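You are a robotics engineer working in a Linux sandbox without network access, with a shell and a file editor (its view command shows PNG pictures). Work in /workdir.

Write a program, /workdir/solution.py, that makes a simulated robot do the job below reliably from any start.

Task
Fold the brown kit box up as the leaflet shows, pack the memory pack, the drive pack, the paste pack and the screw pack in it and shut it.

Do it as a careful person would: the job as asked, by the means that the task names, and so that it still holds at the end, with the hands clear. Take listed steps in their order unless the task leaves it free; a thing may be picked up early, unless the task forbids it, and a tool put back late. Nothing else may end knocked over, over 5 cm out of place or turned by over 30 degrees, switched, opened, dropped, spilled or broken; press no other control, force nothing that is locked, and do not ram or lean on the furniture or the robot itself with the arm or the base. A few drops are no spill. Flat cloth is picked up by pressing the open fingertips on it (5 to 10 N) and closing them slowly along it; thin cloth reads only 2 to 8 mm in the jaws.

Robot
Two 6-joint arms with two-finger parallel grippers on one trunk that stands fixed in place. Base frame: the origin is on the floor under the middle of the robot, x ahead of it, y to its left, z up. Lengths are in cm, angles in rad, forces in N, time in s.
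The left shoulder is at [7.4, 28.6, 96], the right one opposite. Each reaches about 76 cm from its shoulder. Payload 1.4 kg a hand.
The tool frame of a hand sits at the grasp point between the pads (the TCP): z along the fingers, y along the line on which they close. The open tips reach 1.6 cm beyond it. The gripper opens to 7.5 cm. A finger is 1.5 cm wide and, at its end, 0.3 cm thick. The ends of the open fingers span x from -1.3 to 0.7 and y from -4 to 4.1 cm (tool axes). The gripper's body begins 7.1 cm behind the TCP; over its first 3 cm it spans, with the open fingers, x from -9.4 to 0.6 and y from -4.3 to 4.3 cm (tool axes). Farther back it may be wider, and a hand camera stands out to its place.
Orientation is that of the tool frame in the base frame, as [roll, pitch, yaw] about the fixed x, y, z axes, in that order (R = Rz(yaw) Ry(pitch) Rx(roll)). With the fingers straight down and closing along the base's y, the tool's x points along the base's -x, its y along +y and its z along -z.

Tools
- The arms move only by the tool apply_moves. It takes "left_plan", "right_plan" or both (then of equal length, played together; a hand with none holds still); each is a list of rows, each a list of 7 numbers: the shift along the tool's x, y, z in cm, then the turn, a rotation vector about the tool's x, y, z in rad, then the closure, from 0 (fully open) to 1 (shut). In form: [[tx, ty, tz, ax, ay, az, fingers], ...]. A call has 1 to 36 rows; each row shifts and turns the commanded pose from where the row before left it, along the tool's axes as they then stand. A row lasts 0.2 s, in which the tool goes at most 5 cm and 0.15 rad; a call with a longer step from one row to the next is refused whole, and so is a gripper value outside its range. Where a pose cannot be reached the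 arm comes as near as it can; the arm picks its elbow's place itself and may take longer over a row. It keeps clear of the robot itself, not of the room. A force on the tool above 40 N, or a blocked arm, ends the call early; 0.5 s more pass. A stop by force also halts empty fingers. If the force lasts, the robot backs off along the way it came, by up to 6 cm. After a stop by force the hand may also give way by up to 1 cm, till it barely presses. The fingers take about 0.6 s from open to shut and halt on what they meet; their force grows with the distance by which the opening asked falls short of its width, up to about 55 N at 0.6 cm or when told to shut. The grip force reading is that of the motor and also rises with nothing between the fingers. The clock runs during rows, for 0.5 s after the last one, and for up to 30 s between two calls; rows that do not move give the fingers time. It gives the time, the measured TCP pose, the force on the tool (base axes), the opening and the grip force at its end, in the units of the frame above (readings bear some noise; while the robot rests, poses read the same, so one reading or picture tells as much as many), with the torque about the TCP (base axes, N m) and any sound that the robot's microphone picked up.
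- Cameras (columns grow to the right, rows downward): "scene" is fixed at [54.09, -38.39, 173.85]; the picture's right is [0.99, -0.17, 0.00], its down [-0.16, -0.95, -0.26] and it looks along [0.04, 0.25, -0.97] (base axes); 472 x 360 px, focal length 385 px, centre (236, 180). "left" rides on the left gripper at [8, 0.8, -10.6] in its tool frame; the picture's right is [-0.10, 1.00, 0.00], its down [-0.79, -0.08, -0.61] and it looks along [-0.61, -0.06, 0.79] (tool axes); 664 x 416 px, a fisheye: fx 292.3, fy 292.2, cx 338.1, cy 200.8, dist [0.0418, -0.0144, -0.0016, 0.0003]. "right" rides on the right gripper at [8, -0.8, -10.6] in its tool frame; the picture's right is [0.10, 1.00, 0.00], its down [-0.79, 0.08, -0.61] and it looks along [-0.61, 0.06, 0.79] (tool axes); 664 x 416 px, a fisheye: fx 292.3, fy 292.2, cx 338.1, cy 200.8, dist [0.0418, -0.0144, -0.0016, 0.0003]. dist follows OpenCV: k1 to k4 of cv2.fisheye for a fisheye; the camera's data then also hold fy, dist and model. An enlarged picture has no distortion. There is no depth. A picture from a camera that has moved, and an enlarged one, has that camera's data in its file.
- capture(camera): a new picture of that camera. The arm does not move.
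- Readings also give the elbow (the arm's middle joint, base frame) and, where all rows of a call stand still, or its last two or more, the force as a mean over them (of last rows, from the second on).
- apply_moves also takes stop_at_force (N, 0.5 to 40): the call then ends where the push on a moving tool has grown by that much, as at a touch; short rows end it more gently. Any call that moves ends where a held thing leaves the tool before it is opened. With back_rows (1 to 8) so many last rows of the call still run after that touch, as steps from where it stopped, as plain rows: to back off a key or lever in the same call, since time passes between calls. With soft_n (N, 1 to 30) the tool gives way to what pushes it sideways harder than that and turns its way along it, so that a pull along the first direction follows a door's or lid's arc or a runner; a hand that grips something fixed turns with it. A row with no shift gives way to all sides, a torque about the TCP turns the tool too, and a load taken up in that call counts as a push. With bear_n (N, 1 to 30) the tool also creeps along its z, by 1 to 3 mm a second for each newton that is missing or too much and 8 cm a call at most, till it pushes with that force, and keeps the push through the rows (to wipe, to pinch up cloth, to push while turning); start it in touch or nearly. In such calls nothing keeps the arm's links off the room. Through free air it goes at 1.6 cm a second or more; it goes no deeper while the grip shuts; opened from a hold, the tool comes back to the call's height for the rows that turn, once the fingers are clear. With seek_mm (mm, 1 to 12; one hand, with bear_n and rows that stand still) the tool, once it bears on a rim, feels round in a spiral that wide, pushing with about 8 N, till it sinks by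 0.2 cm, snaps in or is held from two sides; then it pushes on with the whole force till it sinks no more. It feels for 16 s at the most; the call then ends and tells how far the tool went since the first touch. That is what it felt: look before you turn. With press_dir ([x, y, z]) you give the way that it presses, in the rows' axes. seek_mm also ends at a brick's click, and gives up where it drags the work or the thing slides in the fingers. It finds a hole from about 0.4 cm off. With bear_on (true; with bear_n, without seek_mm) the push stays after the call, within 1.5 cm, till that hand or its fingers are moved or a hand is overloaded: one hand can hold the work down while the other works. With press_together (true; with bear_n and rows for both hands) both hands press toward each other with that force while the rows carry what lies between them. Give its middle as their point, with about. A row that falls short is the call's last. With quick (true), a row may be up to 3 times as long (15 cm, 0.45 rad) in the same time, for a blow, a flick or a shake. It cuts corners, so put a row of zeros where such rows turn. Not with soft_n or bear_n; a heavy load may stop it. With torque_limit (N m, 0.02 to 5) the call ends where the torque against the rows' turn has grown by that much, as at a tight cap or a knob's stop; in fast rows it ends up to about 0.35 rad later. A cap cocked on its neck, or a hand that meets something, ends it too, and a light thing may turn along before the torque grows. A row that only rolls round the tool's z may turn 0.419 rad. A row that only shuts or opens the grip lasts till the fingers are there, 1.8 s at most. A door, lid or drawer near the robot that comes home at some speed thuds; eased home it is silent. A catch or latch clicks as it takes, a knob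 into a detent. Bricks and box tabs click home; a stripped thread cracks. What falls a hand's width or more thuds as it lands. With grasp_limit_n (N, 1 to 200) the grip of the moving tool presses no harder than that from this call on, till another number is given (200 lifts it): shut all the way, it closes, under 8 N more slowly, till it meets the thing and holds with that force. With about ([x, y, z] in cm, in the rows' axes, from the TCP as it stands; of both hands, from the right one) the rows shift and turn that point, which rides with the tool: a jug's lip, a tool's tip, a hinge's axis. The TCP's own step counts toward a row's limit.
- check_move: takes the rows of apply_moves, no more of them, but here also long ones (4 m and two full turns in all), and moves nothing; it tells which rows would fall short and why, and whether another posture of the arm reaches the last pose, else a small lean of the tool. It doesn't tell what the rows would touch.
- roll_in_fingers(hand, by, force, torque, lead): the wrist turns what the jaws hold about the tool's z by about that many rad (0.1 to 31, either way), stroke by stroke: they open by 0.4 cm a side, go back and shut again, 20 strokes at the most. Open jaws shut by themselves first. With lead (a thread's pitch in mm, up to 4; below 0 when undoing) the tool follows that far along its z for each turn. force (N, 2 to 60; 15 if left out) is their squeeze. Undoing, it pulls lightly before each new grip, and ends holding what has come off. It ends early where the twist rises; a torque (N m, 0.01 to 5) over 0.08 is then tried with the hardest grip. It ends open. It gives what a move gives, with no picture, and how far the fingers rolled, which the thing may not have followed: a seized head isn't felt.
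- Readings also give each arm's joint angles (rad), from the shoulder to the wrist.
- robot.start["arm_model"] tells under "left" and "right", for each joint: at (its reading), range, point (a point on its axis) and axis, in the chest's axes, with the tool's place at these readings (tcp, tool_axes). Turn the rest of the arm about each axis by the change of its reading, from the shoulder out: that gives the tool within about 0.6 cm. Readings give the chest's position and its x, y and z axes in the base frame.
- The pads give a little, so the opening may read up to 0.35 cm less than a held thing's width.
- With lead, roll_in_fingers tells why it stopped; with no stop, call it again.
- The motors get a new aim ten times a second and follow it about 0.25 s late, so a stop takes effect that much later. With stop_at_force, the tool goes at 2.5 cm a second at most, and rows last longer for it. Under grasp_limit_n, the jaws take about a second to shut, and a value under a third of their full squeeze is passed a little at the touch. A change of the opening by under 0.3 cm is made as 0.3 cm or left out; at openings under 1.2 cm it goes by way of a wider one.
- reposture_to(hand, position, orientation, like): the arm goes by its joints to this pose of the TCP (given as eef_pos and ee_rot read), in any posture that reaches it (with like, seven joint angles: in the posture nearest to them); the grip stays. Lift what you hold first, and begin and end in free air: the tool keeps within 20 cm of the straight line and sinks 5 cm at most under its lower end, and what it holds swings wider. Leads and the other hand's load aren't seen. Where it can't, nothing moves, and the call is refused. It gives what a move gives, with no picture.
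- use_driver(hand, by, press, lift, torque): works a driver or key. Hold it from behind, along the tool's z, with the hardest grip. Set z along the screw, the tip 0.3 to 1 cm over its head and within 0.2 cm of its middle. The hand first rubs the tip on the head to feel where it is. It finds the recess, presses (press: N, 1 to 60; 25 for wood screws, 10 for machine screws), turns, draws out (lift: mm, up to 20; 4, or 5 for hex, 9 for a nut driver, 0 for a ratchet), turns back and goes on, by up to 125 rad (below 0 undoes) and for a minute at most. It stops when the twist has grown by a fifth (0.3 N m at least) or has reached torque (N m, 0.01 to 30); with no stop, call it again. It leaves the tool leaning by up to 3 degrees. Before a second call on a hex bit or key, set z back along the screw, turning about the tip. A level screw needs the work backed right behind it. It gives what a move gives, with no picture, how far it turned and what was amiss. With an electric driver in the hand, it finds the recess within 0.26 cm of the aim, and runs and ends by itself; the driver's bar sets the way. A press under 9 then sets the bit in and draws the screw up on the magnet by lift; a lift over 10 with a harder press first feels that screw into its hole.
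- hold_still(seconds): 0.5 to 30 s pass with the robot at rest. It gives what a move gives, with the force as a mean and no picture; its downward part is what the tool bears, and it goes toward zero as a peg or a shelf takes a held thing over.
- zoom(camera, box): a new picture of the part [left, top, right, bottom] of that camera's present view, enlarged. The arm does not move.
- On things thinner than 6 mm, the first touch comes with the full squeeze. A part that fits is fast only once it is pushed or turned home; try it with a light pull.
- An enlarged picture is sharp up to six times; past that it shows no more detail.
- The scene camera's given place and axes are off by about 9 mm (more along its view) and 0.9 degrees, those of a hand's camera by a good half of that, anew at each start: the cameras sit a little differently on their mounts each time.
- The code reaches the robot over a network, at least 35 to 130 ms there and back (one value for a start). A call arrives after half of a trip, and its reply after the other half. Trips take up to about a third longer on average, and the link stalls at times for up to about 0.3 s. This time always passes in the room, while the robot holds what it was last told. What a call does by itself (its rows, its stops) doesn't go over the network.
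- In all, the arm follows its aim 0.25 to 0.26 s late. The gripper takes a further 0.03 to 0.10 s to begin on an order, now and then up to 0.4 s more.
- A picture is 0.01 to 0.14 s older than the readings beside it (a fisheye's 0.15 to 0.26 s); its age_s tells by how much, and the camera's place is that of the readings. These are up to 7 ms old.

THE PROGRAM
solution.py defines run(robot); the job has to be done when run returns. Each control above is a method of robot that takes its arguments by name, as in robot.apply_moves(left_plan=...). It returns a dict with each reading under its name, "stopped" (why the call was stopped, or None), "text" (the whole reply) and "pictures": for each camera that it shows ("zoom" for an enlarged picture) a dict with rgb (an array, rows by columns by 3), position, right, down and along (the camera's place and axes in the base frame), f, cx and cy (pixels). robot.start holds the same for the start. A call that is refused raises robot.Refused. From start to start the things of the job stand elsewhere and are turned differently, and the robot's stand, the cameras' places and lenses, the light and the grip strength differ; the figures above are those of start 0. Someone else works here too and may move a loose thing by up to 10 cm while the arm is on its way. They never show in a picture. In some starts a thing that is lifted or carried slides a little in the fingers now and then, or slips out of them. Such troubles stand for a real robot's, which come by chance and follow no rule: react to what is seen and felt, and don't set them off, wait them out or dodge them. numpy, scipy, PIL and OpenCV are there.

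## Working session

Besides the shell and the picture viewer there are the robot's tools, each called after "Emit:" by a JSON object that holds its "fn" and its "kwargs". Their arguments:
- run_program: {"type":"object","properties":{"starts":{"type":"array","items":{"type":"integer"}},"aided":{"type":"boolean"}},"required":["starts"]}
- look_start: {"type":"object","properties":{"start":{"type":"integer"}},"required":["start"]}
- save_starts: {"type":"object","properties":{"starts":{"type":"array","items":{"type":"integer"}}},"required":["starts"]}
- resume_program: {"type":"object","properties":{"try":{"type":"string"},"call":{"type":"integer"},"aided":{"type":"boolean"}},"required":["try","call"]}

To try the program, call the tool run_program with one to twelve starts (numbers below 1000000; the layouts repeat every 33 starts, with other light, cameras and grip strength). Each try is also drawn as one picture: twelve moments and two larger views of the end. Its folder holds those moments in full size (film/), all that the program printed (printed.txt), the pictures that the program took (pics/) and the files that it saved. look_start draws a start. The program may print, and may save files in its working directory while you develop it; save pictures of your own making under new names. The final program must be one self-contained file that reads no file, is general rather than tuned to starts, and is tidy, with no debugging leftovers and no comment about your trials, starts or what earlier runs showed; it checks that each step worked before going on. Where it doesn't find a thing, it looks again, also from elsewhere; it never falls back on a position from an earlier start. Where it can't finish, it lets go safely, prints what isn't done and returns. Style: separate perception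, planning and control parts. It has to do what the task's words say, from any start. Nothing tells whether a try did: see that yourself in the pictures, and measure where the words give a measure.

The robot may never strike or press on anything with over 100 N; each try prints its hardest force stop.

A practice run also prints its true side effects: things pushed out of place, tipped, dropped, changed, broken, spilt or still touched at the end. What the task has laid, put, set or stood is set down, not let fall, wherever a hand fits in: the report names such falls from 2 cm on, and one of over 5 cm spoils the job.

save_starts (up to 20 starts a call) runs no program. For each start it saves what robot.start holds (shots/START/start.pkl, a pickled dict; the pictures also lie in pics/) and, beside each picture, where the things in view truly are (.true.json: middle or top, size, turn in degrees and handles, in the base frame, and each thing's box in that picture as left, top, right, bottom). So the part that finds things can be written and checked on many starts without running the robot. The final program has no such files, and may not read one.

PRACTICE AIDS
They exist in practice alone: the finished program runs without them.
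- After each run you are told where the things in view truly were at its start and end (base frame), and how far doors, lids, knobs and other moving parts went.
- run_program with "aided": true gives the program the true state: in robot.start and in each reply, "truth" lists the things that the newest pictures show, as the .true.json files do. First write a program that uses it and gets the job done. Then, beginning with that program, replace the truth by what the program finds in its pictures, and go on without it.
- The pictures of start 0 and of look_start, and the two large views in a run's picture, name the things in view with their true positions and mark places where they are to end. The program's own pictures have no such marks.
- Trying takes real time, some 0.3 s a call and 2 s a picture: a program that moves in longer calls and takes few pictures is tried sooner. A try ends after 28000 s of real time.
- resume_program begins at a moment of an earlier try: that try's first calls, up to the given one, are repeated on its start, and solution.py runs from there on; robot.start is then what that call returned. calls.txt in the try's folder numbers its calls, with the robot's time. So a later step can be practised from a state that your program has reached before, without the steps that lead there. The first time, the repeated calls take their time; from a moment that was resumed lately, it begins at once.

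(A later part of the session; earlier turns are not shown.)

```bash
cd /workdir; ls; wc -l src/*; cat m.sh; cat src/70_run.final; ls runs | tail -20
```

```text
b.sh
dev
lg.sh
m.sh
maps.py
maps2.py
mk.sh
pics
runs
sh.sh
sheet.py
shots
solution.py
src
start0
tl.sh
tmp
x
   119 src/10_geometry.py
   285 src/20_models.py
   450 src/30_perception.py
   218 src/40_planning.py
    64 src/42_viewing.py
   535 src/45_strokes.py
   128 src/47_moving.py
   158 src/48_packing.py
    99 src/49_tasks.py
   216 src/50_control.py
   141 src/55_skills.py
   156 src/57_looking.py
   229 src/60_job.py
     4 src/70_run.final
  2802 total
#!/bin/bash
# build solution.py (and tmp/sol.py for offline import) from src/* plus extra dev files
cd /workdir; cat src/*.py "$@" > solution.py; cp solution.py tmp/sol.py; python3 -c "import sys;sys.path.insert(0,'tmp');import sol"


def run(robot):
    Job(robot).do()
070_start49
070_start56
070_start58
070_start62
070_start65
071_start36
071_start37
071_start38
071_start41
071_start42
071_start44
071_start45
071_start47
071_start48
071_start50
071_start51
071_start58
072_start51
073_start51
074_start51
```

```bash
cd /workdir; cat src/45_strokes.py
```

```text
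# ======================================================================== planning: strokes on the box

Strokes = namedtuple("Strokes", "cost parts")
Strokes.__doc__ = "Many ways to do a step at once: their costs, and named lists of stops in the box frame."
Plan = namedtuple("Plan", "cost side parts hold pressed tip", defaults=(None, None, None))

CREASE_MOMENT, WORN_MOMENT = 1.2, 0.85
# Past this angle a side's ears meet the front and back walls, and each degree more takes this moment.
EARS_MEET, EARS_MOMENT = 134, 3.2
# The blank slides this far down the fingers that scoop it, and may slide off a ramp that leans less than this.
SCOOP_SLIDE, SCOOP_RAMP = 0.4, rad(45)
WALL_MIDDLE = 0.34
REACH = {"side": 4.78, "wing": 3.89, "flap": 3.9, "front": 10.15, "lid": 15.19}
SPAN = {"side": 11.7, "wing": 10.0, "flap": 16.4, "front": 18.3, "lid": 17.5}
PLACES = {"side": (0, -2, 2, -4, 4), "wing": (0,), "flap": (0, -3, 3, -5, 5), "front": (0, -1.8, 1.8),
          "lid": (0, -3, 3)}
TURNS = np.array([(90, 0, roll) for roll in range(0, 360, 15)] + list(
    itertools.product((80, 68, 56, 45, 35), range(0, 360, 30), range(0, 360, 30))))


def finger_rings(finger):
    """Corners of three sections through the shut fingers (0) or through one of the open ones (-1, 1)."""
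    def across(thick):
        return finger * np.array([OPEN / 2, OPEN / 2 + thick]) if finger else (-thick, thick)

    return [[[x, y, z] for y in across(np.interp(z, BLADE_Z, BLADE_THICK))
             for x in (0.42, np.interp(z, BLADE_Z, BLADE_BACK))] for z in (TIP, 0.3, -1.0)]


FINGER_RINGS = np.array([finger_rings(finger) for finger in (0, 1, -1)])
FINGER_EDGES = np.array([[x, s * np.interp(z, BLADE_Z, BLADE_THICK), z] for z in np.arange(TIP, -3.6, -0.25)
                         for x in (0.42, np.interp(z, BLADE_Z, BLADE_BACK)) for s in (-1, 1)])


def kind(name):
    return name.rstrip("LR")


def overfold(rest):
    """How far a crease has to be bent to spring back to this angle."""
    return float(np.interp(rest, [0, 7, 25, 46, 92, 99], [10, 25, 53, 83, 163, 180]))


def section(x, z):
    return np.stack(np.broadcast_arrays(x, 0.0, z), -1)


class Stick:
    """The shut fingers, or one open finger's pad, at many turns and places along a crease, seen along it."""

    def __init__(self, frame, places):
        turned = pointing(*TURNS.T)
        along, finger, turn_index = (a.ravel() for a in np.meshgrid(places, (0, 1, -1), range(len(turned))))
        self.frames = frame @ pose(np.outer(along, [0, 1, 0]))
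        self.R = frame[:3, :3].T @ turned[turn_index]
        self.cost = 0.05 * np.abs(along) + 1 + turned[turn_index, 2, 2]
        self.width, self.corners = OPEN * np.abs(finger), FINGER_RINGS[finger, 0]
        self.friction = np.where(finger, 0.6, 0.35)
        rings = np.einsum("cij,crkj->crki", self.R, FINGER_RINGS[finger])
        rise = rings[:, 1:].reshape(len(along), -1, 3) - rotate(self.R, self.foremost([-1, 0, -0.3]))[:, None]
        self.ramp = np.arctan2(rise[..., 0], rise[..., 2]).min(1)
        pad = finger[:, None] * self.R[:, :, 1]
        self.keep((finger == 0) | ((pad[:, 0] > 0) & (np.abs(pad[:, 1]) < 0.52) & (pad[:, 2] < 0.02)))

    def keep(self, chosen):
        for name, value in vars(self).items():
            setattr(self, name, value[chosen])

    def foremost(self, direction):
        reach = self.corners @ (np.asarray(direction, float) @ self.R)[..., None]
        return self.corners[np.arange(len(reach)), reach[..., 0].argmax(1)]

    def against(self, reach, moment, angle, depth):
        """Pushes on a flap at this angle, with the tip `depth` past its edge."""
        a = rad(angle)
        out, ahead = section(np.cos(a), np.sin(a)), section(-np.sin(a), np.cos(a))
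        on_edge = a + self.ramp < np.pi / 2
        slope = np.where(on_edge, np.pi / 2 - self.ramp, a)
        place = CARD / 2 * (UP - ahead) + reach * out - depth[:, None] * section(np.cos(slope), np.sin(slope))
        push = moment / np.where(on_edge, reach, reach - depth)
        along = push / np.tan(np.clip(a + self.ramp + self.friction, 0.2, np.pi / 2))
        at = self.foremost(ahead - 0.3 * out if angle > 90 else [-1, 0, -0.3])
        return placed(self.frames, touch(self.R, at, place, self.width, np.outer(push, ahead) - np.outer(along, out)))


def hinge_frame(angles, name):
    """A crease's frame on the underside of the card."""
    return frames(angles)[PANELS[name].parent] @ pose(-CARD / 2 * UP) @ crease(name)


def astride(frame, places, tilts=(0, -10, 10, -20, 20, -30, 30)):
    """Makes stops for jaws that close across a crease; they lean in toward it, and tilt along it."""
    along, face, tilt = np.array(list(itertools.product(places, (1, -1), rad(tilts)))).T
    upright = rx(tilt) @ rz(face * np.pi / 2) @ rx(np.pi)
    moved = frame @ pose(np.outer(along, [0, 1, 0]))

    def stop(x, z, lean=0.0, push=(0, 0), width=OPEN, finger=1, out=0.0):
        at = np.c_[-0.4 * np.sign(upright[:, 2, 0].round(3)), finger * face * (width / 2 + out), TIP + 0 * face]
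        return placed(moved, touch(ry(-rad(lean)) @ upright, at, [x, 0, z], width, section(*push)))

    return 0.05 * np.abs(along) + (tilt / 0.4) ** 2, stop


def prise_strokes(name, angles, goal):
    """A finger stands on the table, bears with its pad on a flat panel's edge and takes it up by friction."""
    reach = REACH[kind(name)]
    lift = CREASE_MOMENT * SPAN[kind(name)] / reach
    grip = 2 + 1.8 * lift
    cost, stop = astride(hinge_frame(angles, name), PLACES[kind(name)])

    def arc(angle, force=1.0, out=0.0):
        c, s = np.cos(rad(angle)), np.sin(rad(angle))
        push = force * np.array([-grip * c - lift * s, lift * c - grip * s])
        return stop(reach * c + out, reach * s, np.interp(angle, [4.5, 25, 50], [-4.5, 15, 32]), push)

    return Strokes(cost, {
        "near": [stop(reach + 1, 1.3, -4.5), stop(reach + 0.9, 0.3, -4.5)],
        "touch": [stop(reach + 0.9, 0, -4.5, (0, -4))],
        "load": [stop(reach, 0, -4.5, (-grip - 0.8, -2.5)), stop(reach, 0, -4.5, (-grip, -1))],
        "prise": [arc(a) for a in (4, *np.linspace(10, goal, 4))],
        "away": [arc(goal, 0), stop(reach + 1, reach * np.sin(rad(goal)))]})


def sweep_strokes(name, angles, goal, scoop):
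    """The shut fingers get behind a panel's raised edge and sweep it round its crease.

    To scoop, they wait like a ramp under the panel, which the other hand then presses down on them.
    """
    start = (27 if PANELS[name].parent == "floor" else 23) if scoop else angles[name]
    reach = REACH[kind(name)]
    stick = Stick(hinge_frame(angles, name), PLACES[kind(name)])
    stick.keep(stick.ramp > (0.5 if scoop else -0.15 - rad(start) / 2))
    edge = spot(stick.frames, [reach * np.cos(rad(start)), 0, reach * np.sin(rad(start))])[:, 2]
    deepest = max(1.4, 0.7 + 0.12 * reach)
    depth = np.clip(edge - 0.4, 0.3, deepest + 0.3 * scoop)

    def back(way, by, up=0.0):
        return shifted(unloaded(way), rotate(stick.frames, [by, 0, 0]) + up * UP)

    def push(angle):
        moment = SPAN[kind(name)] * (WORN_MOMENT if angles[name] > 4 else np.interp(angle, [25, 70], [CREASE_MOMENT, WORN_MOMENT]))
        moment += (name in WALLS) * EARS_MOMENT * max(0, angle - EARS_MEET)
        most = np.interp(angle, [40, 70, 100, 130], [deepest + 0.3, deepest, deepest, 0.9 if name in WALLS else 1.2])
        way = stick.against(reach, moment, angle, np.minimum(most, depth + (angle - start) / 60))
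        lowest = (stick.corners @ way.pose[:, 2, :3, None]).min((1, 2)) + way.pose[:, 2, 3]
        return shifted(way, np.outer(np.maximum(0, 0.25 + 0.15 * scoop - lowest), UP))

    sweep = np.linspace(start, goal, int((goal - start) / 15) + 2)
    if name in WALLS and goal > EARS_MEET:
        sweep = np.r_[sweep[sweep < EARS_MEET - 5], EARS_MEET, goal]
    arc = [push(angle) for angle in sweep]
    first = arc[0]
    clear = np.ones(len(depth), bool)
    for way, a in zip(arc, rad(sweep)):
        idle = spot(inv(stick.frames) @ way.pose, way.at * [1, -1, 1])
        beyond = idle @ section(np.cos(a), np.sin(a))
        clear &= (way.width == 0) | (idle[:, 2] > 0.5) & (
            (idle @ section(-np.sin(a), np.cos(a)) > 0.6) | (beyond > reach + 0.5) | (beyond < 0))
    if scoop:
        arc = [shifted(way, rotate(stick.frames, [np.interp(a, [50, 90], [-SCOOP_SLIDE, 0]), 0, 0])) for way, a in zip(arc, sweep)]
        parts = {"under": [back(first, 4, 1), back(first, 0)], "over": arc}
    else:
        parts = {"near": [back(first, 1.1, 3), back(first, 1.1)], "over": arc}
    if goal > 120:
        parts["away"] = [unloaded(arc[-2]), back(arc[-1], 0.5, reach)]
    else:
        parts["away"] = [back(arc[-1], 0.8 * reach), back(arc[-1], 0.8 * reach + 1, 3)]
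    steep = scoop * (kind(name) in ("side", "wing")) * 3 * np.maximum(0, SCOOP_RAMP - stick.ramp)
    return Strokes(np.where(clear, stick.cost + steep + 0.15 * norm(first.force), np.inf), parts)


def ear_strokes(name, angles, goal):
    """The shut fingers swing an ear round its upright crease. They touch it low and follow the side as it gives way."""
    side, rest = PANELS[name].parent, angles[name]
    up = np.sign((frames(angles)[side] @ crease(name))[2, 1])
    length = 6.06 if kind(name) == "ear" else 5.46
    turned = np.tile(pointing(*TURNS[TURNS[:, 0] > 40].T), (3, 1, 1))
    follows = np.repeat([0, 0.4, 0.8], len(turned) // 3)
    rows, heights = np.arange(len(turned)), {}

    def stop(angle, off=0.0, force=0.0, lift=0.0):
        leaning = angles[side] if off or angles["front"] > 75 else np.interp(angle, [50, 100, 150], [93, 83, 79])
        swung = frames({side: leaning})[side] @ crease(name) @ pose(R=ry(-rad(angle)))
        R = rz(-up * follows * rad(angle)) @ turned
        edges = apply(pose([length - 1.3, -up * 1.3, 0], swung[:3, :3].T @ R), FINGER_EDGES - [0, 0, TIP])
        on_ear = (edges[..., 0] < length + 0.1) & (edges[..., 1] * up < 2.2)
        first = np.where(on_ear, edges[..., 2], -9).argmax(1)
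        heights[angle] = edges[rows, first, 1] * up + 2.45
        place = apply(swung, edges[rows, first] * [1, 1, 0] - [0, 0, CARD / 2 + off]) + lift * UP
        return touch(R, FINGER_EDGES[first], place, 0, force * swung[:3, 2])

    back = np.linspace(goal, max(70, rest), 4)
    parts = {"near": [stop(rest, 1, lift=4.5), stop(rest, 1)],
             "over": [stop(a, force=1.3) for a in np.linspace(rest, goal, int((goal - rest) / 22) + 2)],
             "away": [stop(a) for a in back[1:]] + [stop(back[-1], 0.7), stop(back[-1], 0.7, lift=4.5)]}
    leverage = np.array([height * np.cos(rad(angle)) for angle, height in heights.items()])
    return Strokes(1 + turned[:, 2, 2] + leverage.max(0).clip(0) - 0.3 * leverage.min(0), parts)


def tuck_strokes(angles):
    """One finger pushes the inner wall up, over and down, while the other comes to back the front wall.

    The jaws then ease the inner wall's tabs over their slots; a hard squeeze would lift them out again.
    """
    cost, stop = astride(hinge_frame(angles, "front"), (0, -1.5, 1.5))
    rest, bent, upright = rad(angles["front"]), rad(angles["top"] + angles["inner"]), rad(90)

    def push(front, over, force):
        a = front + over
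        off = CARD / 2 + 0.3 * np.sin(over / 2)
        x, z = 5.0 * np.cos(front) + 3.6 * np.cos(a), CARD / 2 + 5.0 * np.sin(front) + 3.6 * np.sin(a)
        return stop(x + off * np.sin(a), z - off * np.cos(a), -15, force * np.array([-np.sin(a), np.cos(a)]), 6.0, -1, 0.25)

    def backing(front, force=0.0, off=0.0):
        return stop(4.0 * np.cos(front) + CARD / 2 + off, 4.0 * np.sin(front), -22, (-force, 0))

    def squeeze(x, z, lean, force):
        return stop(x, z, lean, (0, -force), (0.15 - x) / np.cos(rad(lean)), -1)

    if bent < rad(60):
        x, z = 5 * np.cos(rest) + 5.5 * np.cos(rest + bent), 5 * np.sin(rest) + 5.5 * np.sin(rest + bent)
        first = stop(x + 1.3, z - 1.8, -15, width=6.0, finger=-1, out=0.25)
        over = [push(a, bent, 2) for a in rad(np.array([70, 90])) if a > rest + 0.2]
        over += [push(upright, a, 4.5) for a in rad(np.array([25, 50, 70])) if a > bent]
    else:
        first = backing(min(rest, rad(50)), off=1.6)
        over = [backing(a, 2.5) for a in rad(np.array([60, 75, 90]))] + [squeeze(-4.2, 6.2, -22, 0)]
    return Strokes(cost, {
        "near": [shifted(first, 3.5 * UP), first],
        "over": over + [squeeze(-4.0, 5.2, -15, 4)],
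        "down": [squeeze(-4.0, 4.1, -13, 5), squeeze(-3.7, 2.9, -10, 5.5), squeeze(-3.3, 1.7, -6, 5.5),
                 squeeze(-2.9, CARD, 0, 7)],
        "home": [squeeze(-1.6, CARD, 0, 7)] + [stop(-WALL_MIDDLE, CARD, 0, (0, -7), width, 0)
                                               for width in np.repeat([1.3, 0.95, 0.6, 1.15, 1.5], 6)],
        "away": [stop(-WALL_MIDDLE, z, width=3.0, finger=0) for z in (0.5, 0.5, 0.5, 6.5)]})


def seat_strokes(angles):
    """The fingertips press on the top of the front wall till its tabs click."""
    cost, stop = astride(hinge_frame(angles, "front"), (0, -2, 2))

    def top(z, force=0):
        return stop(-0.5, z, 0, (0, -force), 0.35, 0)

    return Strokes(cost, {"near": [top(6.8), top(5.5)], "home": [top(5.15, 5), top(5.15, 13), top(5.15, 13)],
                          "away": [top(5.15), top(6.8)]})


def wall_grips(angles, walls, tilts, height=2.8):
    """Costs and stops of grips from above on standing walls, given with the places along each."""
    costs, grips = [], []
    for name, places in walls.items():
        cost, stop = astride(hinge_frame(angles, name), places, tilts)
        costs.append(cost)
        grips.append(stop(4.2 * np.cos(rad(angles[name])), height, angles[name] - 90, width=2.8, finger=0))
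    grips = Way(*(np.concatenate(part) for part in zip(*grips)))
    clear = card_margin(grips, standing(angles)) > 0.3
    return np.concatenate(costs)[clear], picked(grips, clear)


def backing_out(way, by):
    return shifted(way, -by * way.pose[..., :3, 2])


def tilt_strokes(angles, goal):
    """The jaws take a side wall and roll the box toward its back, so that the table folds the back wall up."""
    cost, grips = wall_grips(angles, dict.fromkeys(("sideL", "sideR"), (-2, 0, 2)), np.arange(-45, 46, 10), 2.2)
    to, back = CREASES["back"]
    rolled = [placed(to @ pose(R=ry(rad(a))) @ back, grips._replace(width=0 * cost)) for a in np.linspace(0, goal, 7)]
    pressed = [way._replace(force=way.force - force * UP) for way, force in zip(rolled, (0, 0, 0, 1, 3, 5, 6))]
    clear = card_margin(grips, standing({**angles, "back": goal})) > 0.3
    return Strokes(np.where(clear, 1 + 0.1 * cost, np.inf), {
        "near": [backing_out(grips, 4.5), grips], "grip": rolled[:1], "roll": pressed, "drag": rolled[::-1],
        "open": [grips], "away": [backing_out(grips, 4.5)]})


def shut_strokes(angles, bend):
    """One finger takes the back wall upright and brings the lid down; the other bends the flap in behind the front wall."""
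    cost, stop = astride(pose(R=rz(np.pi / 2)), (0, -2, 2, -4, 4))

    def way(angle):
        return np.array([np.cos(rad(angle)), np.sin(rad(angle))])

    def corner(back, lid):
        return [6.16, CARD / 2] + 4.79 * way(back) + 11.29 * way(back + lid)

    def on_lid(back, lid, force, width, lean=0.0, off=0.0):
        slope = max(back + lid, 90)
        tip = corner(back, lid) - np.interp(slope, [90, 130], [1.4, 2.3]) * way(slope) + (CARD / 2 + off) * way(slope - 90)
        return stop(*tip, lean, force * way(back + lid + 90), width)

    def on_flap(lid, flap, down, off, press):
        behind = corner(88, lid) - 3.0 * way(88 + lid) + (CARD / 2 + off) * way(lid - 2)
        ahead = corner(88, lid) + down * way(88 + lid + flap) + CARD / 2 * way(lid + flap - 2)
        x, z = behind - ahead
        force = press * way(178 + lid) + 0.22 * min(flap - rest + 14, 55) / down * way(178 + lid + flap)
        return stop(*ahead, np.degrees(np.arctan2(z, x)), force, np.hypot(x, z), -1)

    back, lid, rest = angles["back"], angles["lid"], min(angles["flap"], 90)
    first = on_lid(back, lid, 0, OPEN, off=1.0)
    rise = zip(np.linspace(back, 90, 4), np.linspace(lid, max(lid, 32), 4))
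    return Strokes(cost + 0.1 * np.abs(first.pose[:, 0, 3]), {
        "near": [shifted(first, 7 * UP), first],
        "over": [on_lid(b, l, 0.8, 7.0) for b, l in rise] + [on_lid(90, 50, 1, 6.5), on_lid(90, 60, 1.2, 6.3)]
        + [on_flap(l, f, 3.1, 0.4, 0) for l, f in zip((63, 64, 65, 66), np.linspace(rest, bend - 10, 4))]
        + [on_flap(69, bend - 5, 3.0, 0, 1.5), on_flap(73, bend, 2.5, 0, 1.5), on_flap(78, bend - 3, 1.9, 0, 1.5)],
        "in": [on_lid(90, 78, 2, 4.5, 22), on_lid(90, 80, 2.5, 5.2, 15), on_lid(90, 85, 3, 5.2, 12)],
        "away": [on_lid(90, 85, 0, 5.2, 12, off=4)]})


def level_strokes(angles):
    """The shut fingers press the lid, whose flap is in, down till it lies level."""
    turned = pointing(*TURNS[TURNS[:, 0] > 50].T)
    R, along = np.tile(turned, (3, 1, 1)), np.repeat([0, -3, 3], len(turned))

    def on_lid(slope, force=0.0, off=0.0):
        lid = frames({"back": angles["back"], "lid": slope - angles["back"]})["lid"]
        return touch(R, fingertip(R), apply(lid, np.outer(along, [1, 0, 0]) + [0, 20.6, -CARD / 2 - off]), 0, force * lid[:3, 2])

    start = angles["back"] + angles["lid"]
    return Strokes(1 + R[:, 2, 2] + 0.1 * np.abs(along), {
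        "near": [on_lid(start, off=3), on_lid(start, off=0.8)],
        "over": [on_lid(slope, 1) for slope in np.linspace(start, 180, 4)],
        "away": [on_lid(180), on_lid(180, off=3)]})


# ======================================================================== planning: which hand does what

HOLD_SPOTS = {"floor": list(itertools.product((-6, -3, 0, 3, 6), (-3.5, 0, 3.5), [CARD])),
              "lid": list(itertools.product((-7, -3.5, 0, 3.5, 7), (13.5, 16, 19), [CARD])),
              "top": [(-8.3, -5.85, 5.1), (8.3, -5.85, 5.1)]}
TOP_PRESS = 12.0


def fingertip(R):
    """The corner of the shut fingers' end that comes down first."""
    return np.array([0.4, 0.25, TIP]) * np.where([True, True, False], -np.tanh(8 * R[..., 2, :]), 1)


def thinned(order, count):
    """The first few of a ranking, and ever fewer of the rest."""
    return order[np.unique(np.geomspace(1, len(order), count).round().astype(int)) - 1] if len(order) > count else order


def likeness(poses, others):
    """How many of the other poses each one is like."""
    return sum(np.maximum(0, 1 - far / 12 - angle / 0.7) for far, angle in (gap(poses, other) for other in others))


def reachable(side, poses):
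    q, stretch = inverse(side, poses)
    return np.minimum(joint_slack(q) + 0.03, stretch) > 0


def tipped(angles):
    """Pressing the raised lid flat tips the floor up; its weight opens the crease a little."""
    return {**angles, "tipped": 1, "lid": angles["lid"] - 4}


class Holds:
    """The ways in which the shut fingers can press a panel on the table while the card takes these shapes."""

    def __init__(self, room, panel, shapes):
        self.room, self.panel = room, panel
        self.spots = np.array(HOLD_SPOTS[panel])
        R = np.tile(pointing(*TURNS[TURNS[:, 0] > 40].T), (len(self.spots), 1, 1))
        which = np.repeat(np.arange(len(self.spots)), len(R) // len(self.spots))
        # A push on a corner of the walls slants inward, or the box would turn about that corner.
        slant = (panel == "top") * np.outer(self.spots[which, 0], [-0.036, 0, 0])
        ways = touch(R, fingertip(R), self.spots[which], 0, slant - UP)
        level, card = self.spots[0, 2], np.vstack([standing(shape) for shape in shapes])
        card = cKDTree(card[card[:, 2] > level + 0.25])
        free = card.query(apply(ways.pose, on_hand(HAND_BALLS, 0)), distance_upper_bound=5)[0] - HAND_BALLS[:, 4]
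        clear = (free.min(1) > 0.4) & (apply(ways.pose, on_hand(HAND_CORNERS, 0))[..., 2].min(1) > level + 0.3)
        self.all, self.all_spots = picked(ways, clear), which[clear]

    def presses(self, ways):
        """How hard a hold at each spot has to press to keep the blank from sliding, turning or tipping."""
        if self.panel == "top":
            return np.full(len(self.spots), TOP_PRESS)
        points, forces = spot(ways.pose, ways.at), ways.force
        twist = np.cross(points - self.spots[:, None], forces)[..., 2]
        need = (np.hypot(norm(forces[:, :2]), twist / 10) / 0.45 + np.maximum(forces[:, 2], 0.8 * forces[:, 2])).max(1)
        for axis, sign in itertools.product((0, 1), (1, -1)):
            edge = (sign * PANELS[self.panel].outline[:, axis]).min()
            tipping = (forces[:, 2] * (sign * points[:, axis] - edge) - sign * forces[:, axis] * points[:, 2]).max()
            need = np.maximum(need, 1.3 * (tipping - 8) / (sign * self.spots[:, axis] - edge))
        return np.maximum(need, 8 if forces.any() else 4)

    def within_reach(self, arm, box):
        """Makes a function that gives this arm's best holds, with their costs, beside the other arm's strokes."""
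        found = np.flatnonzero(reachable(arm.side, box @ self.all.pose))
        ways = placed(box, picked(self.all, found))
        ease = slack(arm, ways._replace(force=8 * ways.force))
        cost = 1 + ways.pose[:, 2, 2] + 4 * np.maximum(0, 0.3 - ease)
        best = thinned(np.flatnonzero(ease > 0.07)[np.argsort(cost[ease > 0.07])], 900)
        ways, cost, spots = picked(ways, best), cost[best], self.all_spots[found[best]]
        q = arm.joints_for(ways.pose)
        most, own = np.minimum(22, 1 / strain(arm.side, q, ways)), balls(arm, q, ways.width)

        def beside(rival, strokes):
            press = self.presses(strokes)[spots]
            able = np.flatnonzero(press < most)
            distance = apart(own[able], rival, KEY_BALLS)
            total = cost[able] + press[able] / 10 + 0.3 * np.maximum(0, 3 - distance)
            return [(total[k], picked(ways, able[k])._replace(force=press[able[k]] * ways.force[able[k]]))
                    for k in np.flatnonzero(distance > 0.5)[np.argsort(total[distance > 0.5])][:3]]

        return beside

    def safe(self, arm, hold, rival):
        return (slack(arm, hold) > 0.07 and self.room.margin(arm, arm.joints_for(hold.pose), 0.0) > 1
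                and apart(stop_balls(arm, hold), rival).min() > 0)

    def pressing(self, box, hold):
        """The stops on which the hand comes down on the panel."""
        level = spot(inv(box) @ hold.pose, hold.at)
        moved = frames(self.room.angles)["lid" if self.panel == "lid" else "floor"]
        raised = rotate(box, spot(moved, level - CARD / 2 * UP) - level)
        return [shifted(unloaded(hold), raised + 2.5 * UP), shifted(unloaded(hold), raised + 0.8 * UP), unloaded(hold), hold]


class Step:
    """A step's strokes, and the ways in which the other hand could hold the blank down meanwhile."""

    def __init__(self, room, strokes, moving, swing, held="floor", tip_first=False):
        self.room = room
        self.pressed = tipped(room.angles) if held == "lid" else room.angles
        self.names = [name for name, part in strokes.parts.items() for _ in part]
        ways = stacked([way for part in strokes.parts.values() for way in part])
        clear = apply(ways.pose, on_hand(HAND_CORNERS, ways.width))[..., 2].min((1, 2)) > 0.3
        clear &= np.isfinite(strokes.cost)
        self.ways, self.cost = picked(ways, clear), strokes.cost[clear]
        self.keys = np.linspace(0, len(self.names) - 1, 4).round().astype(int)
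        self.still, self.checked = standing(self.pressed, skip=family(moving)), {}
        self.holds = held and Holds(room, held, [{**self.pressed, **change} for change in [{}, *swing]])
        self.tips = tip_first and Holds(room, "lid", [tipped(room.angles)])

    def shunning(self, tried):
        """Makes the strokes dearer that begin like those already tried."""
        self.cost = self.cost + likeness(self.ways.pose[:, 0], tried)
        return self

    def fits(self, i):
        if i not in self.checked:
            self.checked[i] = card_margin(picked(self.ways, i), self.still).min() > 0.25
        return self.checked[i]

    def workers(self, arm, box):
        """Numbers and costs of some strokes that this arm can do."""
        found = np.flatnonzero(reachable(arm.side, box @ self.ways.pose[:, self.keys]).all(1))
        least = slack(arm, placed(box, picked(self.ways, np.ix_(found, self.keys)))).min(1)
        cost = self.cost[found] + 6 * np.maximum(0, 0.25 - least)
        best = thinned(np.flatnonzero(least > 0.07)[np.argsort(cost[least > 0.07])], 60)
        good = slack(arm, placed(box, picked(self.ways, found[best]))).min(1) > 0.07
        return list(zip(found[best[good]], cost[best[good]]))

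    def options(self, arm, helper, box):
        """Costs of this arm's strokes, each with the holds that suit it best."""
        strokes = self.workers(arm, box)
        if not (self.holds and strokes):
            return [(cost, arm, i, None) for i, cost in strokes]
        beside = self.holds.within_reach(helper, box)
        return [(cost + more, arm, i, hold) for i, cost in strokes for more, hold in beside(
            stop_balls(arm, placed(box, picked(self.ways, (i, self.keys))))[:, 1], picked(self.ways, i))]

    def tipping(self, helper, box, rival):
        """The stops on which the helper tips the floor up while the other hand comes under it."""
        for _, hold in self.tips.within_reach(helper, box)(rival, unloaded(picked(self.ways, 0))):
            if self.tips.safe(helper, hold, rival):
                return self.tips.pressing(box, hold)
        return None

    def plan(self, rig, box):
        """The best way to do the step with the box at this pose, or None."""
        options = [option for side in SIDES for option in self.options(rig[side], rig[OTHER[side]], box)]
        for cost, arm, i, hold in sorted(options, key=lambda option: option[0]):
            own, helper = placed(box, picked(self.ways, i)), rig[OTHER[arm.side]]
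            if not self.fits(i) or self.room.margin(arm, arm.joints_for(own.pose), own.width).min() < 0.6:
                continue
            rival = stop_balls(arm, own)
            if hold and not self.holds.safe(helper, hold, rival):
                continue
            tip = self.tips and self.tipping(helper, box, rival[:2])
            if tip is None:
                continue
            parts = {name: [] for name in self.names}
            for k, name in enumerate(self.names):
                parts[name].append(picked(own, k))
            return Plan(cost, arm.side, parts, hold and self.holds.pressing(box, hold), self.pressed, tip)
        return None

    def cost_at(self, rig, box):
        plan = self.plan(rig, box)
        return plan.cost if plan else np.inf


def prise_step(room, name, goal):
    return Step(room, prise_strokes(name, room.angles, goal), name, [{name: goal}])


def sweep_step(room, name, goal):
    held = "lid" if PANELS[name].parent == "lid" else "floor"
    angles = tipped(room.angles) if held == "lid" else room.angles
    scoop = name != "lid" and angles[name] < 12
    swing = [{name: a} for a in np.linspace(angles[name], goal, 4)]
    return Step(room, sweep_strokes(name, angles, goal, scoop), name, swing, held, scoop and held == "floor")


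def ear_step(room, name, goal):
    return Step(room, ear_strokes(name, room.angles, goal), name, [{name: a} for a in (45, 90, 130, goal)])


def tuck_step(room):
    swing = [{"front": 90, "top": min(a, 90), "inner": max(0, a - 90)} for a in (0, 45, 90, 135)]
    return Step(room, tuck_strokes(room.angles), "front", swing)


def seat_step(room):
    return Step(room, seat_strokes(room.angles), "front", [], None)


def tilt_step(room, goal):
    return Step(room, tilt_strokes(room.angles, goal), "floor", [], None)


def level_step(room):
    return Step(room, level_strokes(room.angles), "back", [], None)


def shut_step(room, bend):
    swing = [{"back": 90, "lid": a} for a in (25, 40, 52, 63)]
    return Step(room, shut_strokes(room.angles, bend), "back", swing, "top")
```

```bash
cd /workdir; cat src/60_job.py src/49_tasks.py
```

```text
# ======================================================================== the job

EASY_CARRY = 4.0


class Job:
    def __init__(self, robot):
        self.rig, self.room = Rig(robot), Room()
        self.eyes = Eyes(self.rig, self.room)
        self.tries, self.tried, self.tray_home = Counter(), defaultdict(list), None

    @property
    def sighting(self):
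        return Sighting(self.room.box, self.room.angles)

    def box_in_place(self, side):
        return self.eyes.box_in_place(self.eyes.capture(side))

    def count(self, title, most=8):
        self.tries[title] += 1
        if self.tries[title] > most:
            raise Stuck("could not " + title)

    def move_box(self, target):
        """Takes the box toward the target. Tells whether there was a way."""
        before, found = self.sighting, move_plan(self.rig, self.room, target)
        if found:
            trace_move(target, *found)
            moved = act(self.rig, self.room, found[1], self.box_in_place)
            self.eyes.follow_box(*[before._replace(box=found[0])] * moved, before)
        return bool(found)

    def find_place(self, rater, usual, good):
        """Moves the box to a pose at which a step costs less, if it costs too much here.

        The rater makes a function that gives the cost at any pose of the box as it is folded now.
        """
        room, visited, target = self.room, [], None
        cost = rater()(room.box)
        for count in range(9 * (cost > good)):
            if target is None:
                least, target = find_station(room, rater(), usual, good, visited)
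                visited.append(target)
            if target is None or cost < least + 0.4 + 0.15 * count:
                return
            if not self.move_box(target) or remoteness(room.box, target) < 1.5:
                target = None
            cost = rater()(room.box)
            if target is None and (np.isfinite(cost) or len(visited) > 3):
                return

    def attempt(self, tasks):
        """Does the task that suits the box's pose best, in another way than before, and looks at the outcome."""
        rig, room = self.rig, self.room

        def step(task):
            return task.step(room).shunning(self.tried[task.title])

        task = min(tasks, key=lambda task: step(task).cost_at(rig, room.box)) if tasks[1:] else tasks[0]
        self.count(task.title)
        self.find_place(lambda: partial(step(task).cost_at, rig), task.station, task.good + 0.3 * len(self.tried[task.title]))
        plan, before = step(task).plan(rig, room.box), self.sighting
        trace_task(task, plan)
        if not plan and tray_footing(room, room.tray, task.station) < 2:
            self.slide_tray(lambda: places_aside(room, task.station))
        done = bool(plan) and carry_out(rig, room, plan, task.dwell, self.box_in_place)
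        if plan:
            self.tried[task.title].append(inv(room.box) @ next(iter(plan.parts.values()))[0].pose)
        self.eyes.follow_box(*[before._replace(angles={**before.angles, **folds}) for folds in [task.result, *task.mishaps] * done], before)

    def work_off(self, planner):
        for tasks in iter(lambda: planner(self.room.angles, self.tries), []):
            self.attempt(tasks)

    def fold(self):
        rig, room = self.rig, self.room
        while room.angles["front"] < 75:
            rig.heard = ""
            self.attempt(wall_tasks(room.angles, self.tries))
            for _ in range(2):
                if room.angles["front"] >= 75:
                    room.angles.update(TUCKED)
                    if rig.heard.count("click") < 2:
                        self.attempt([SEAT_TASK])
        self.work_off(cover_tasks)

    def slide_tray(self, targets):
        """Slides the tray to the first of these poses that a hand can take it to. Tells whether there was one."""
        rig, room, eyes = self.rig, self.room, self.eyes
        room.take_stock(skip=["tray", *room.on_tray()])
        target, hands = next(((T, hands) for T in targets() for hands in [tray_plan(rig, room, T)] if hands), (None, None))
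        room.take_stock()
        if hands:
            trace_tray(target, hands)
            if self.tray_home is None:
                self.tray_home = room.tray
            moved = act(rig, room, hands, lambda side: eyes.tray_in_place(eyes.capture(side)))
            eyes.follow_tray(target if moved else room.tray)
        return bool(hands)

    def plan_carry(self, name):
        """Plans a pack's way into the box; the tray or else the box is brought nearer if it has none."""
        rig, room = self.rig, self.room

        def plan(box):
            room.take_stock(skip=[name])
            carry = Packing(rig, room, name, self.tried[name]).plan(box)
            room.take_stock()
            return carry

        if plan(room.box).cost > EASY_CARRY and name in room.on_tray() and self.tries["slide the tray"] < 4:
            self.tries["slide the tray"] += 1
            self.slide_tray(lambda: places_at_hand(rig, room))
        if name in room.packs:
            self.find_place(lambda: lambda box: plan(box).cost, room.box, EASY_CARRY)
        return plan(room.box)

    def stow(self, name):
        """One try at laying a pack in its berth; ends with a look at where the pack is."""
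        rig, room, eyes = self.rig, self.room, self.eyes
        _, side, grip, target = carry = self.plan_carry(name)
        trace_carry(name, carry)
        if side is None:
            return eyes.follow_tray(room.tray)
        rig.park(room, OTHER[side])
        known = room.pack_pose(name)
        if not bring(rig, room, {side: hovering(room, name, grip)}):
            return self.tried[name].append(grip.pose)
        source = find_pack(eyes.capture(side), name, known, 2)
        trace_pack("near", name, source, known)
        if source is None and not self.tries["pack the " + name] % 2:
            source = known
        if source is None or gap(source, known)[1] > 0.25:
            eyes.follow_pack(name, known)
            return eyes.follow_tray(room.tray)
        room.take_stock(skip=[name])
        self.tried[name].append(grip.pose)
        guess = self.deliver(name, source, carry) if pick_up(rig, side, name, source, grip) else source
        if rig[side].goal.width == 0:
            let_go(rig, side, grip.width + 1, 2)
        eyes.follow_pack(name, guess, eyes.capture(side))
        trace_pack("laid", name, room.pack_pose(name), guess)
        room.take_stock()

    def deliver(self, name, source, carry):
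        """Takes a held pack to its berth, or back if there is no way. Gives the pose at which to look for it."""
        rig, room, eyes = self.rig, self.room, self.eyes
        _, side, grip, target = carry
        for _ in range(2):
            goal = room.box @ target
            arrived = rig.travel(room, side, shifted(placed(goal, grip._replace(width=0.0)), CARRY_HEIGHT * UP))
            views = eyes.capture(side)
            if not (arrived and holds(rig[side], name)) or eyes.box_in_place(views):
                break
            eyes.follow_box(self.sighting)
        if holds(rig[side], name):
            meant = rig[side].pose @ inv(grip.pose)
            seen = find_pack(views, name, meant, 3)
            trace_pack("held", name, seen, meant)
            slid = 0 if seen is None else (inv(meant) @ seen)[0, 3]
            if not arrived:
                goal = source
                rig.travel(room, side, shifted(placed(goal, grip._replace(width=0.0)), PICK_HEIGHT * UP))
            set_down(rig, side, goal @ pose([np.clip(slid, -0.4, 0.4) - slid, 0, 0]), grip)
        return goal

    def next_pack(self):
        """The last pack if it lies badly in the box and has had few tries, or else the next one that waits."""
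        room = self.room
        astray = [name for name, T in list(room.packed.items())[-1:]
                  if self.tries["pack the " + name] < 3 and not lies_well(name, T)]
        return next(iter(astray + [name for name in LAYOUT if name in room.packs]), None)

    def pack(self):
        self.eyes.follow_tray(self.room.tray)
        for name in iter(self.next_pack, None):
            self.count("pack the " + name)
            self.stow(name)
        with suppress(Stuck):
            self.return_tray()

    def return_tray(self):
        room, home = self.room, self.tray_home

        def hindrance(box):
            card = apply(inv(course(room.tray, home, 2)) @ box, card_points(room.angles)[::3])
            return 0 if block_distance(np.abs(card[..., :2]) - TRAY[:2] / 2).min() > 0.8 else np.inf

        while home is not None and (np.array(gap(room.tray, home)) > [2, rad(10)]).any():
            self.count("put the tray back")
            self.find_place(lambda: hindrance, LID_STATION, 0)
            self.slide_tray(lambda: [blend(room.tray, home, share) for share in (1, 0.9, 0.7, 0.5)])

    def shut(self):
        self.work_off(shut_tasks)

    def stand_back(self):
        """Sets down what a hand still holds, and takes the hands out of the way."""
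        rig, room = self.rig, self.room
        for side in SIDES:
            arm = rig[side]
            if arm.load is not None:
                height = apply(arm.pose, arm.load)[:, 2].min() - TABLE - TRAY_FLOOR
                rig.move(side, shifted(arm.goal, -height * UP), step=PACE["touch"])
            if arm.goal.width == 0 and arm.width > 0.15:
                let_go(rig, side, arm.width + 1, CARRY_HEIGHT)
        for side in 2 * SIDES:
            rig.park(room, side)

    def do(self):
        """Goes through the job's stages as far as it can, and says which are left undone."""
        stages = {"find the things": self.eyes.survey, "fold the box": self.fold, "pack it": self.pack,
                  "shut it": self.shut, "put the tray back": self.return_tray}
        for number, stage in enumerate(stages.values()):
            try:
                stage()
            except Exception as trouble:
                trace_trouble()
                print(f"Stopped: {trouble}. Not done: {', '.join(list(stages)[number:])}.")
                for tidy in (self.stand_back, self.return_tray):
                    with suppress(Exception):
                        tidy()
                break
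        else:
            print("The box is folded, packed and shut.")
        with suppress(Exception):
            self.stand_back()


# ======================================================================== planning: what comes next

Task = namedtuple("Task", "title step result station good dwell mishaps", defaults=(8, ()))
Task.__doc__ = """A step to plan, the folds it should leave, the usual pose of the box for it, a cost that is good enough,
how long to keep the card bent, and the folds that a failure may leave."""


def station(x, y, yaw):
    return pose([x, y, TABLE], rz(rad(yaw)))


SIDE_STATION, EAR_STATION, FRONT_STATION = station(42, 6, -42), station(40, 6, 5), station(40, 6, -7)
WING_STATION, FLAP_STATION, LID_STATION = station(30, 10, -70), station(31, 3, -14), station(40, 4, -42)


def sweep_task(name, goal, rest, place, good):
    return Task(f"fold {name} to {goal:.0f}", lambda room: sweep_step(room, name, goal), {name: rest}, place, good)


def lid_tasks(angles):
    """A first crease in the lid lets the hands get under the other panels."""
    if angles["lid"] < 5:
        return [Task("lift the lid", lambda room: prise_step(room, "lid", 47), {"lid": 9}, SIDE_STATION, 2.0, 0)]
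    return [sweep_task("lid", 66, 17, SIDE_STATION, 2.0)._replace(dwell=0)] if angles["lid"] < 12 else []


def side_task(name, angles):
    """A side is bent far over to make it stand; its ears give way backward. With its ears in, it is only pushed up."""
    ears = [ear for ear in family(name)[1:] if angles[ear] < 20]
    task = sweep_task(name, 147 if len(ears) == 2 else 104, 86, EAR_STATION, 2.0)
    return task._replace(result={**task.result, **dict.fromkeys(ears, -15)})


def ear_task(name, goal, title):
    return Task(title, lambda room: ear_step(room, name, goal), {name: 88}, EAR_STATION, 3.3, 6)


def wall_tasks(angles, tries):
    """Sides up, ears in, front wall up, over and down."""
    def below(names, least):
        return [name for name in names if angles[name] < least]

    if below(WALLS, 12):
        return lid_tasks(angles) or [sweep_task(name, 88, 38, SIDE_STATION, 2.9)._replace(dwell=0) for name in below(WALLS, 12)]
    if angles["front"] < 12:
        if below(WALLS, 72) or below(WALLS, 80) and len(below(EARS, 20)) == 4:
            return [side_task(name, angles) for name in below(WALLS, 80)]
        ears = [name for name in EARS if angles[name] < 78 - 3 * tries["fold " + name]]
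        if ears:
            return [ear_task(name, 150, "fold " + name) for name in ears]
    low = [sweep_task(name, 97, 87, FRONT_STATION, 2.0)._replace(dwell=2) for name in below(WALLS, 84)]
    low = [task for task in low if tries[task.title] < 3]
    if low:
        return low
    if angles["front"] < 30:
        return angles["front"] < 12 and lid_tasks(angles) or [sweep_task("front", 88, 47, FRONT_STATION, 2.0)]
    return [Task("tuck the inner wall in", tuck_step, TUCKED, FRONT_STATION, 1.8, 0, UNTUCKED)]


def heel_tasks(angles, tries, least):
    """Back ears that stick out would jam the back wall."""
    titles = {name: f"fold {name} farther" for name in HEELS if angles[name] < least}
    return [ear_task(name, 152 + 4 * tries[title], title) for name, title in titles.items() if tries[title] < 3]


def wing_tasks(angles, tries):
    """A wing that leans out would land on the side wall, so it is folded twice, the second time nearly flat."""
    tasks = {name: sweep_task(name, 166 if angles[name] < 60 else 176, 95, WING_STATION, 2.7) for name in WINGS}
    return [task for name, task in tasks.items() if angles[name] < max(76, 99 - 5 * tries[task.title])]


def cover_tasks(angles, tries):
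    """Wings and flap in, back wall up."""
    tasks = wing_tasks(angles, tries)
    flap = sweep_task("flap", 113, 66, FLAP_STATION, 3.0)
    if not tasks and angles["flap"] < 59 - 3 * tries[flap.title]:
        tasks = [flap]
    if tasks and angles["back"] < 12:
        return lid_tasks(angles) or tasks
    title = "crease the back wall"
    if angles["back"] > 22 - 3 * tries[title]:
        return []
    return heel_tasks(angles, tries, 84) or [
        Task(title, lambda room: tilt_step(room, 65), {"back": 30}, LID_STATION, 2.0, 6)]


def shut_tasks(angles, tries):
    """Lid down with its flap behind the front wall, then level."""
    if not lid_down(angles):
        step = partial(shut_step, bend=min(115 + 3 * tries["shut the lid"], 124))
        return angles["back"] < 36 and heel_tasks(angles, tries, 76) or [
            Task("shut the lid", step, SHUT, LID_STATION, 2.8, 0, [SPRUNG])]
    task = Task("press the lid level", level_step, {"lid": 180 - angles["back"]}, LID_STATION, 3.0, 5)
    return [task] if angles["back"] + angles["lid"] < (np.inf, 172, 170, 0)[tries[task.title]] else []


SEAT_TASK = Task("press the front wall home", seat_step, TUCKED, FRONT_STATION, 2.0, 0, UNTUCKED)
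```

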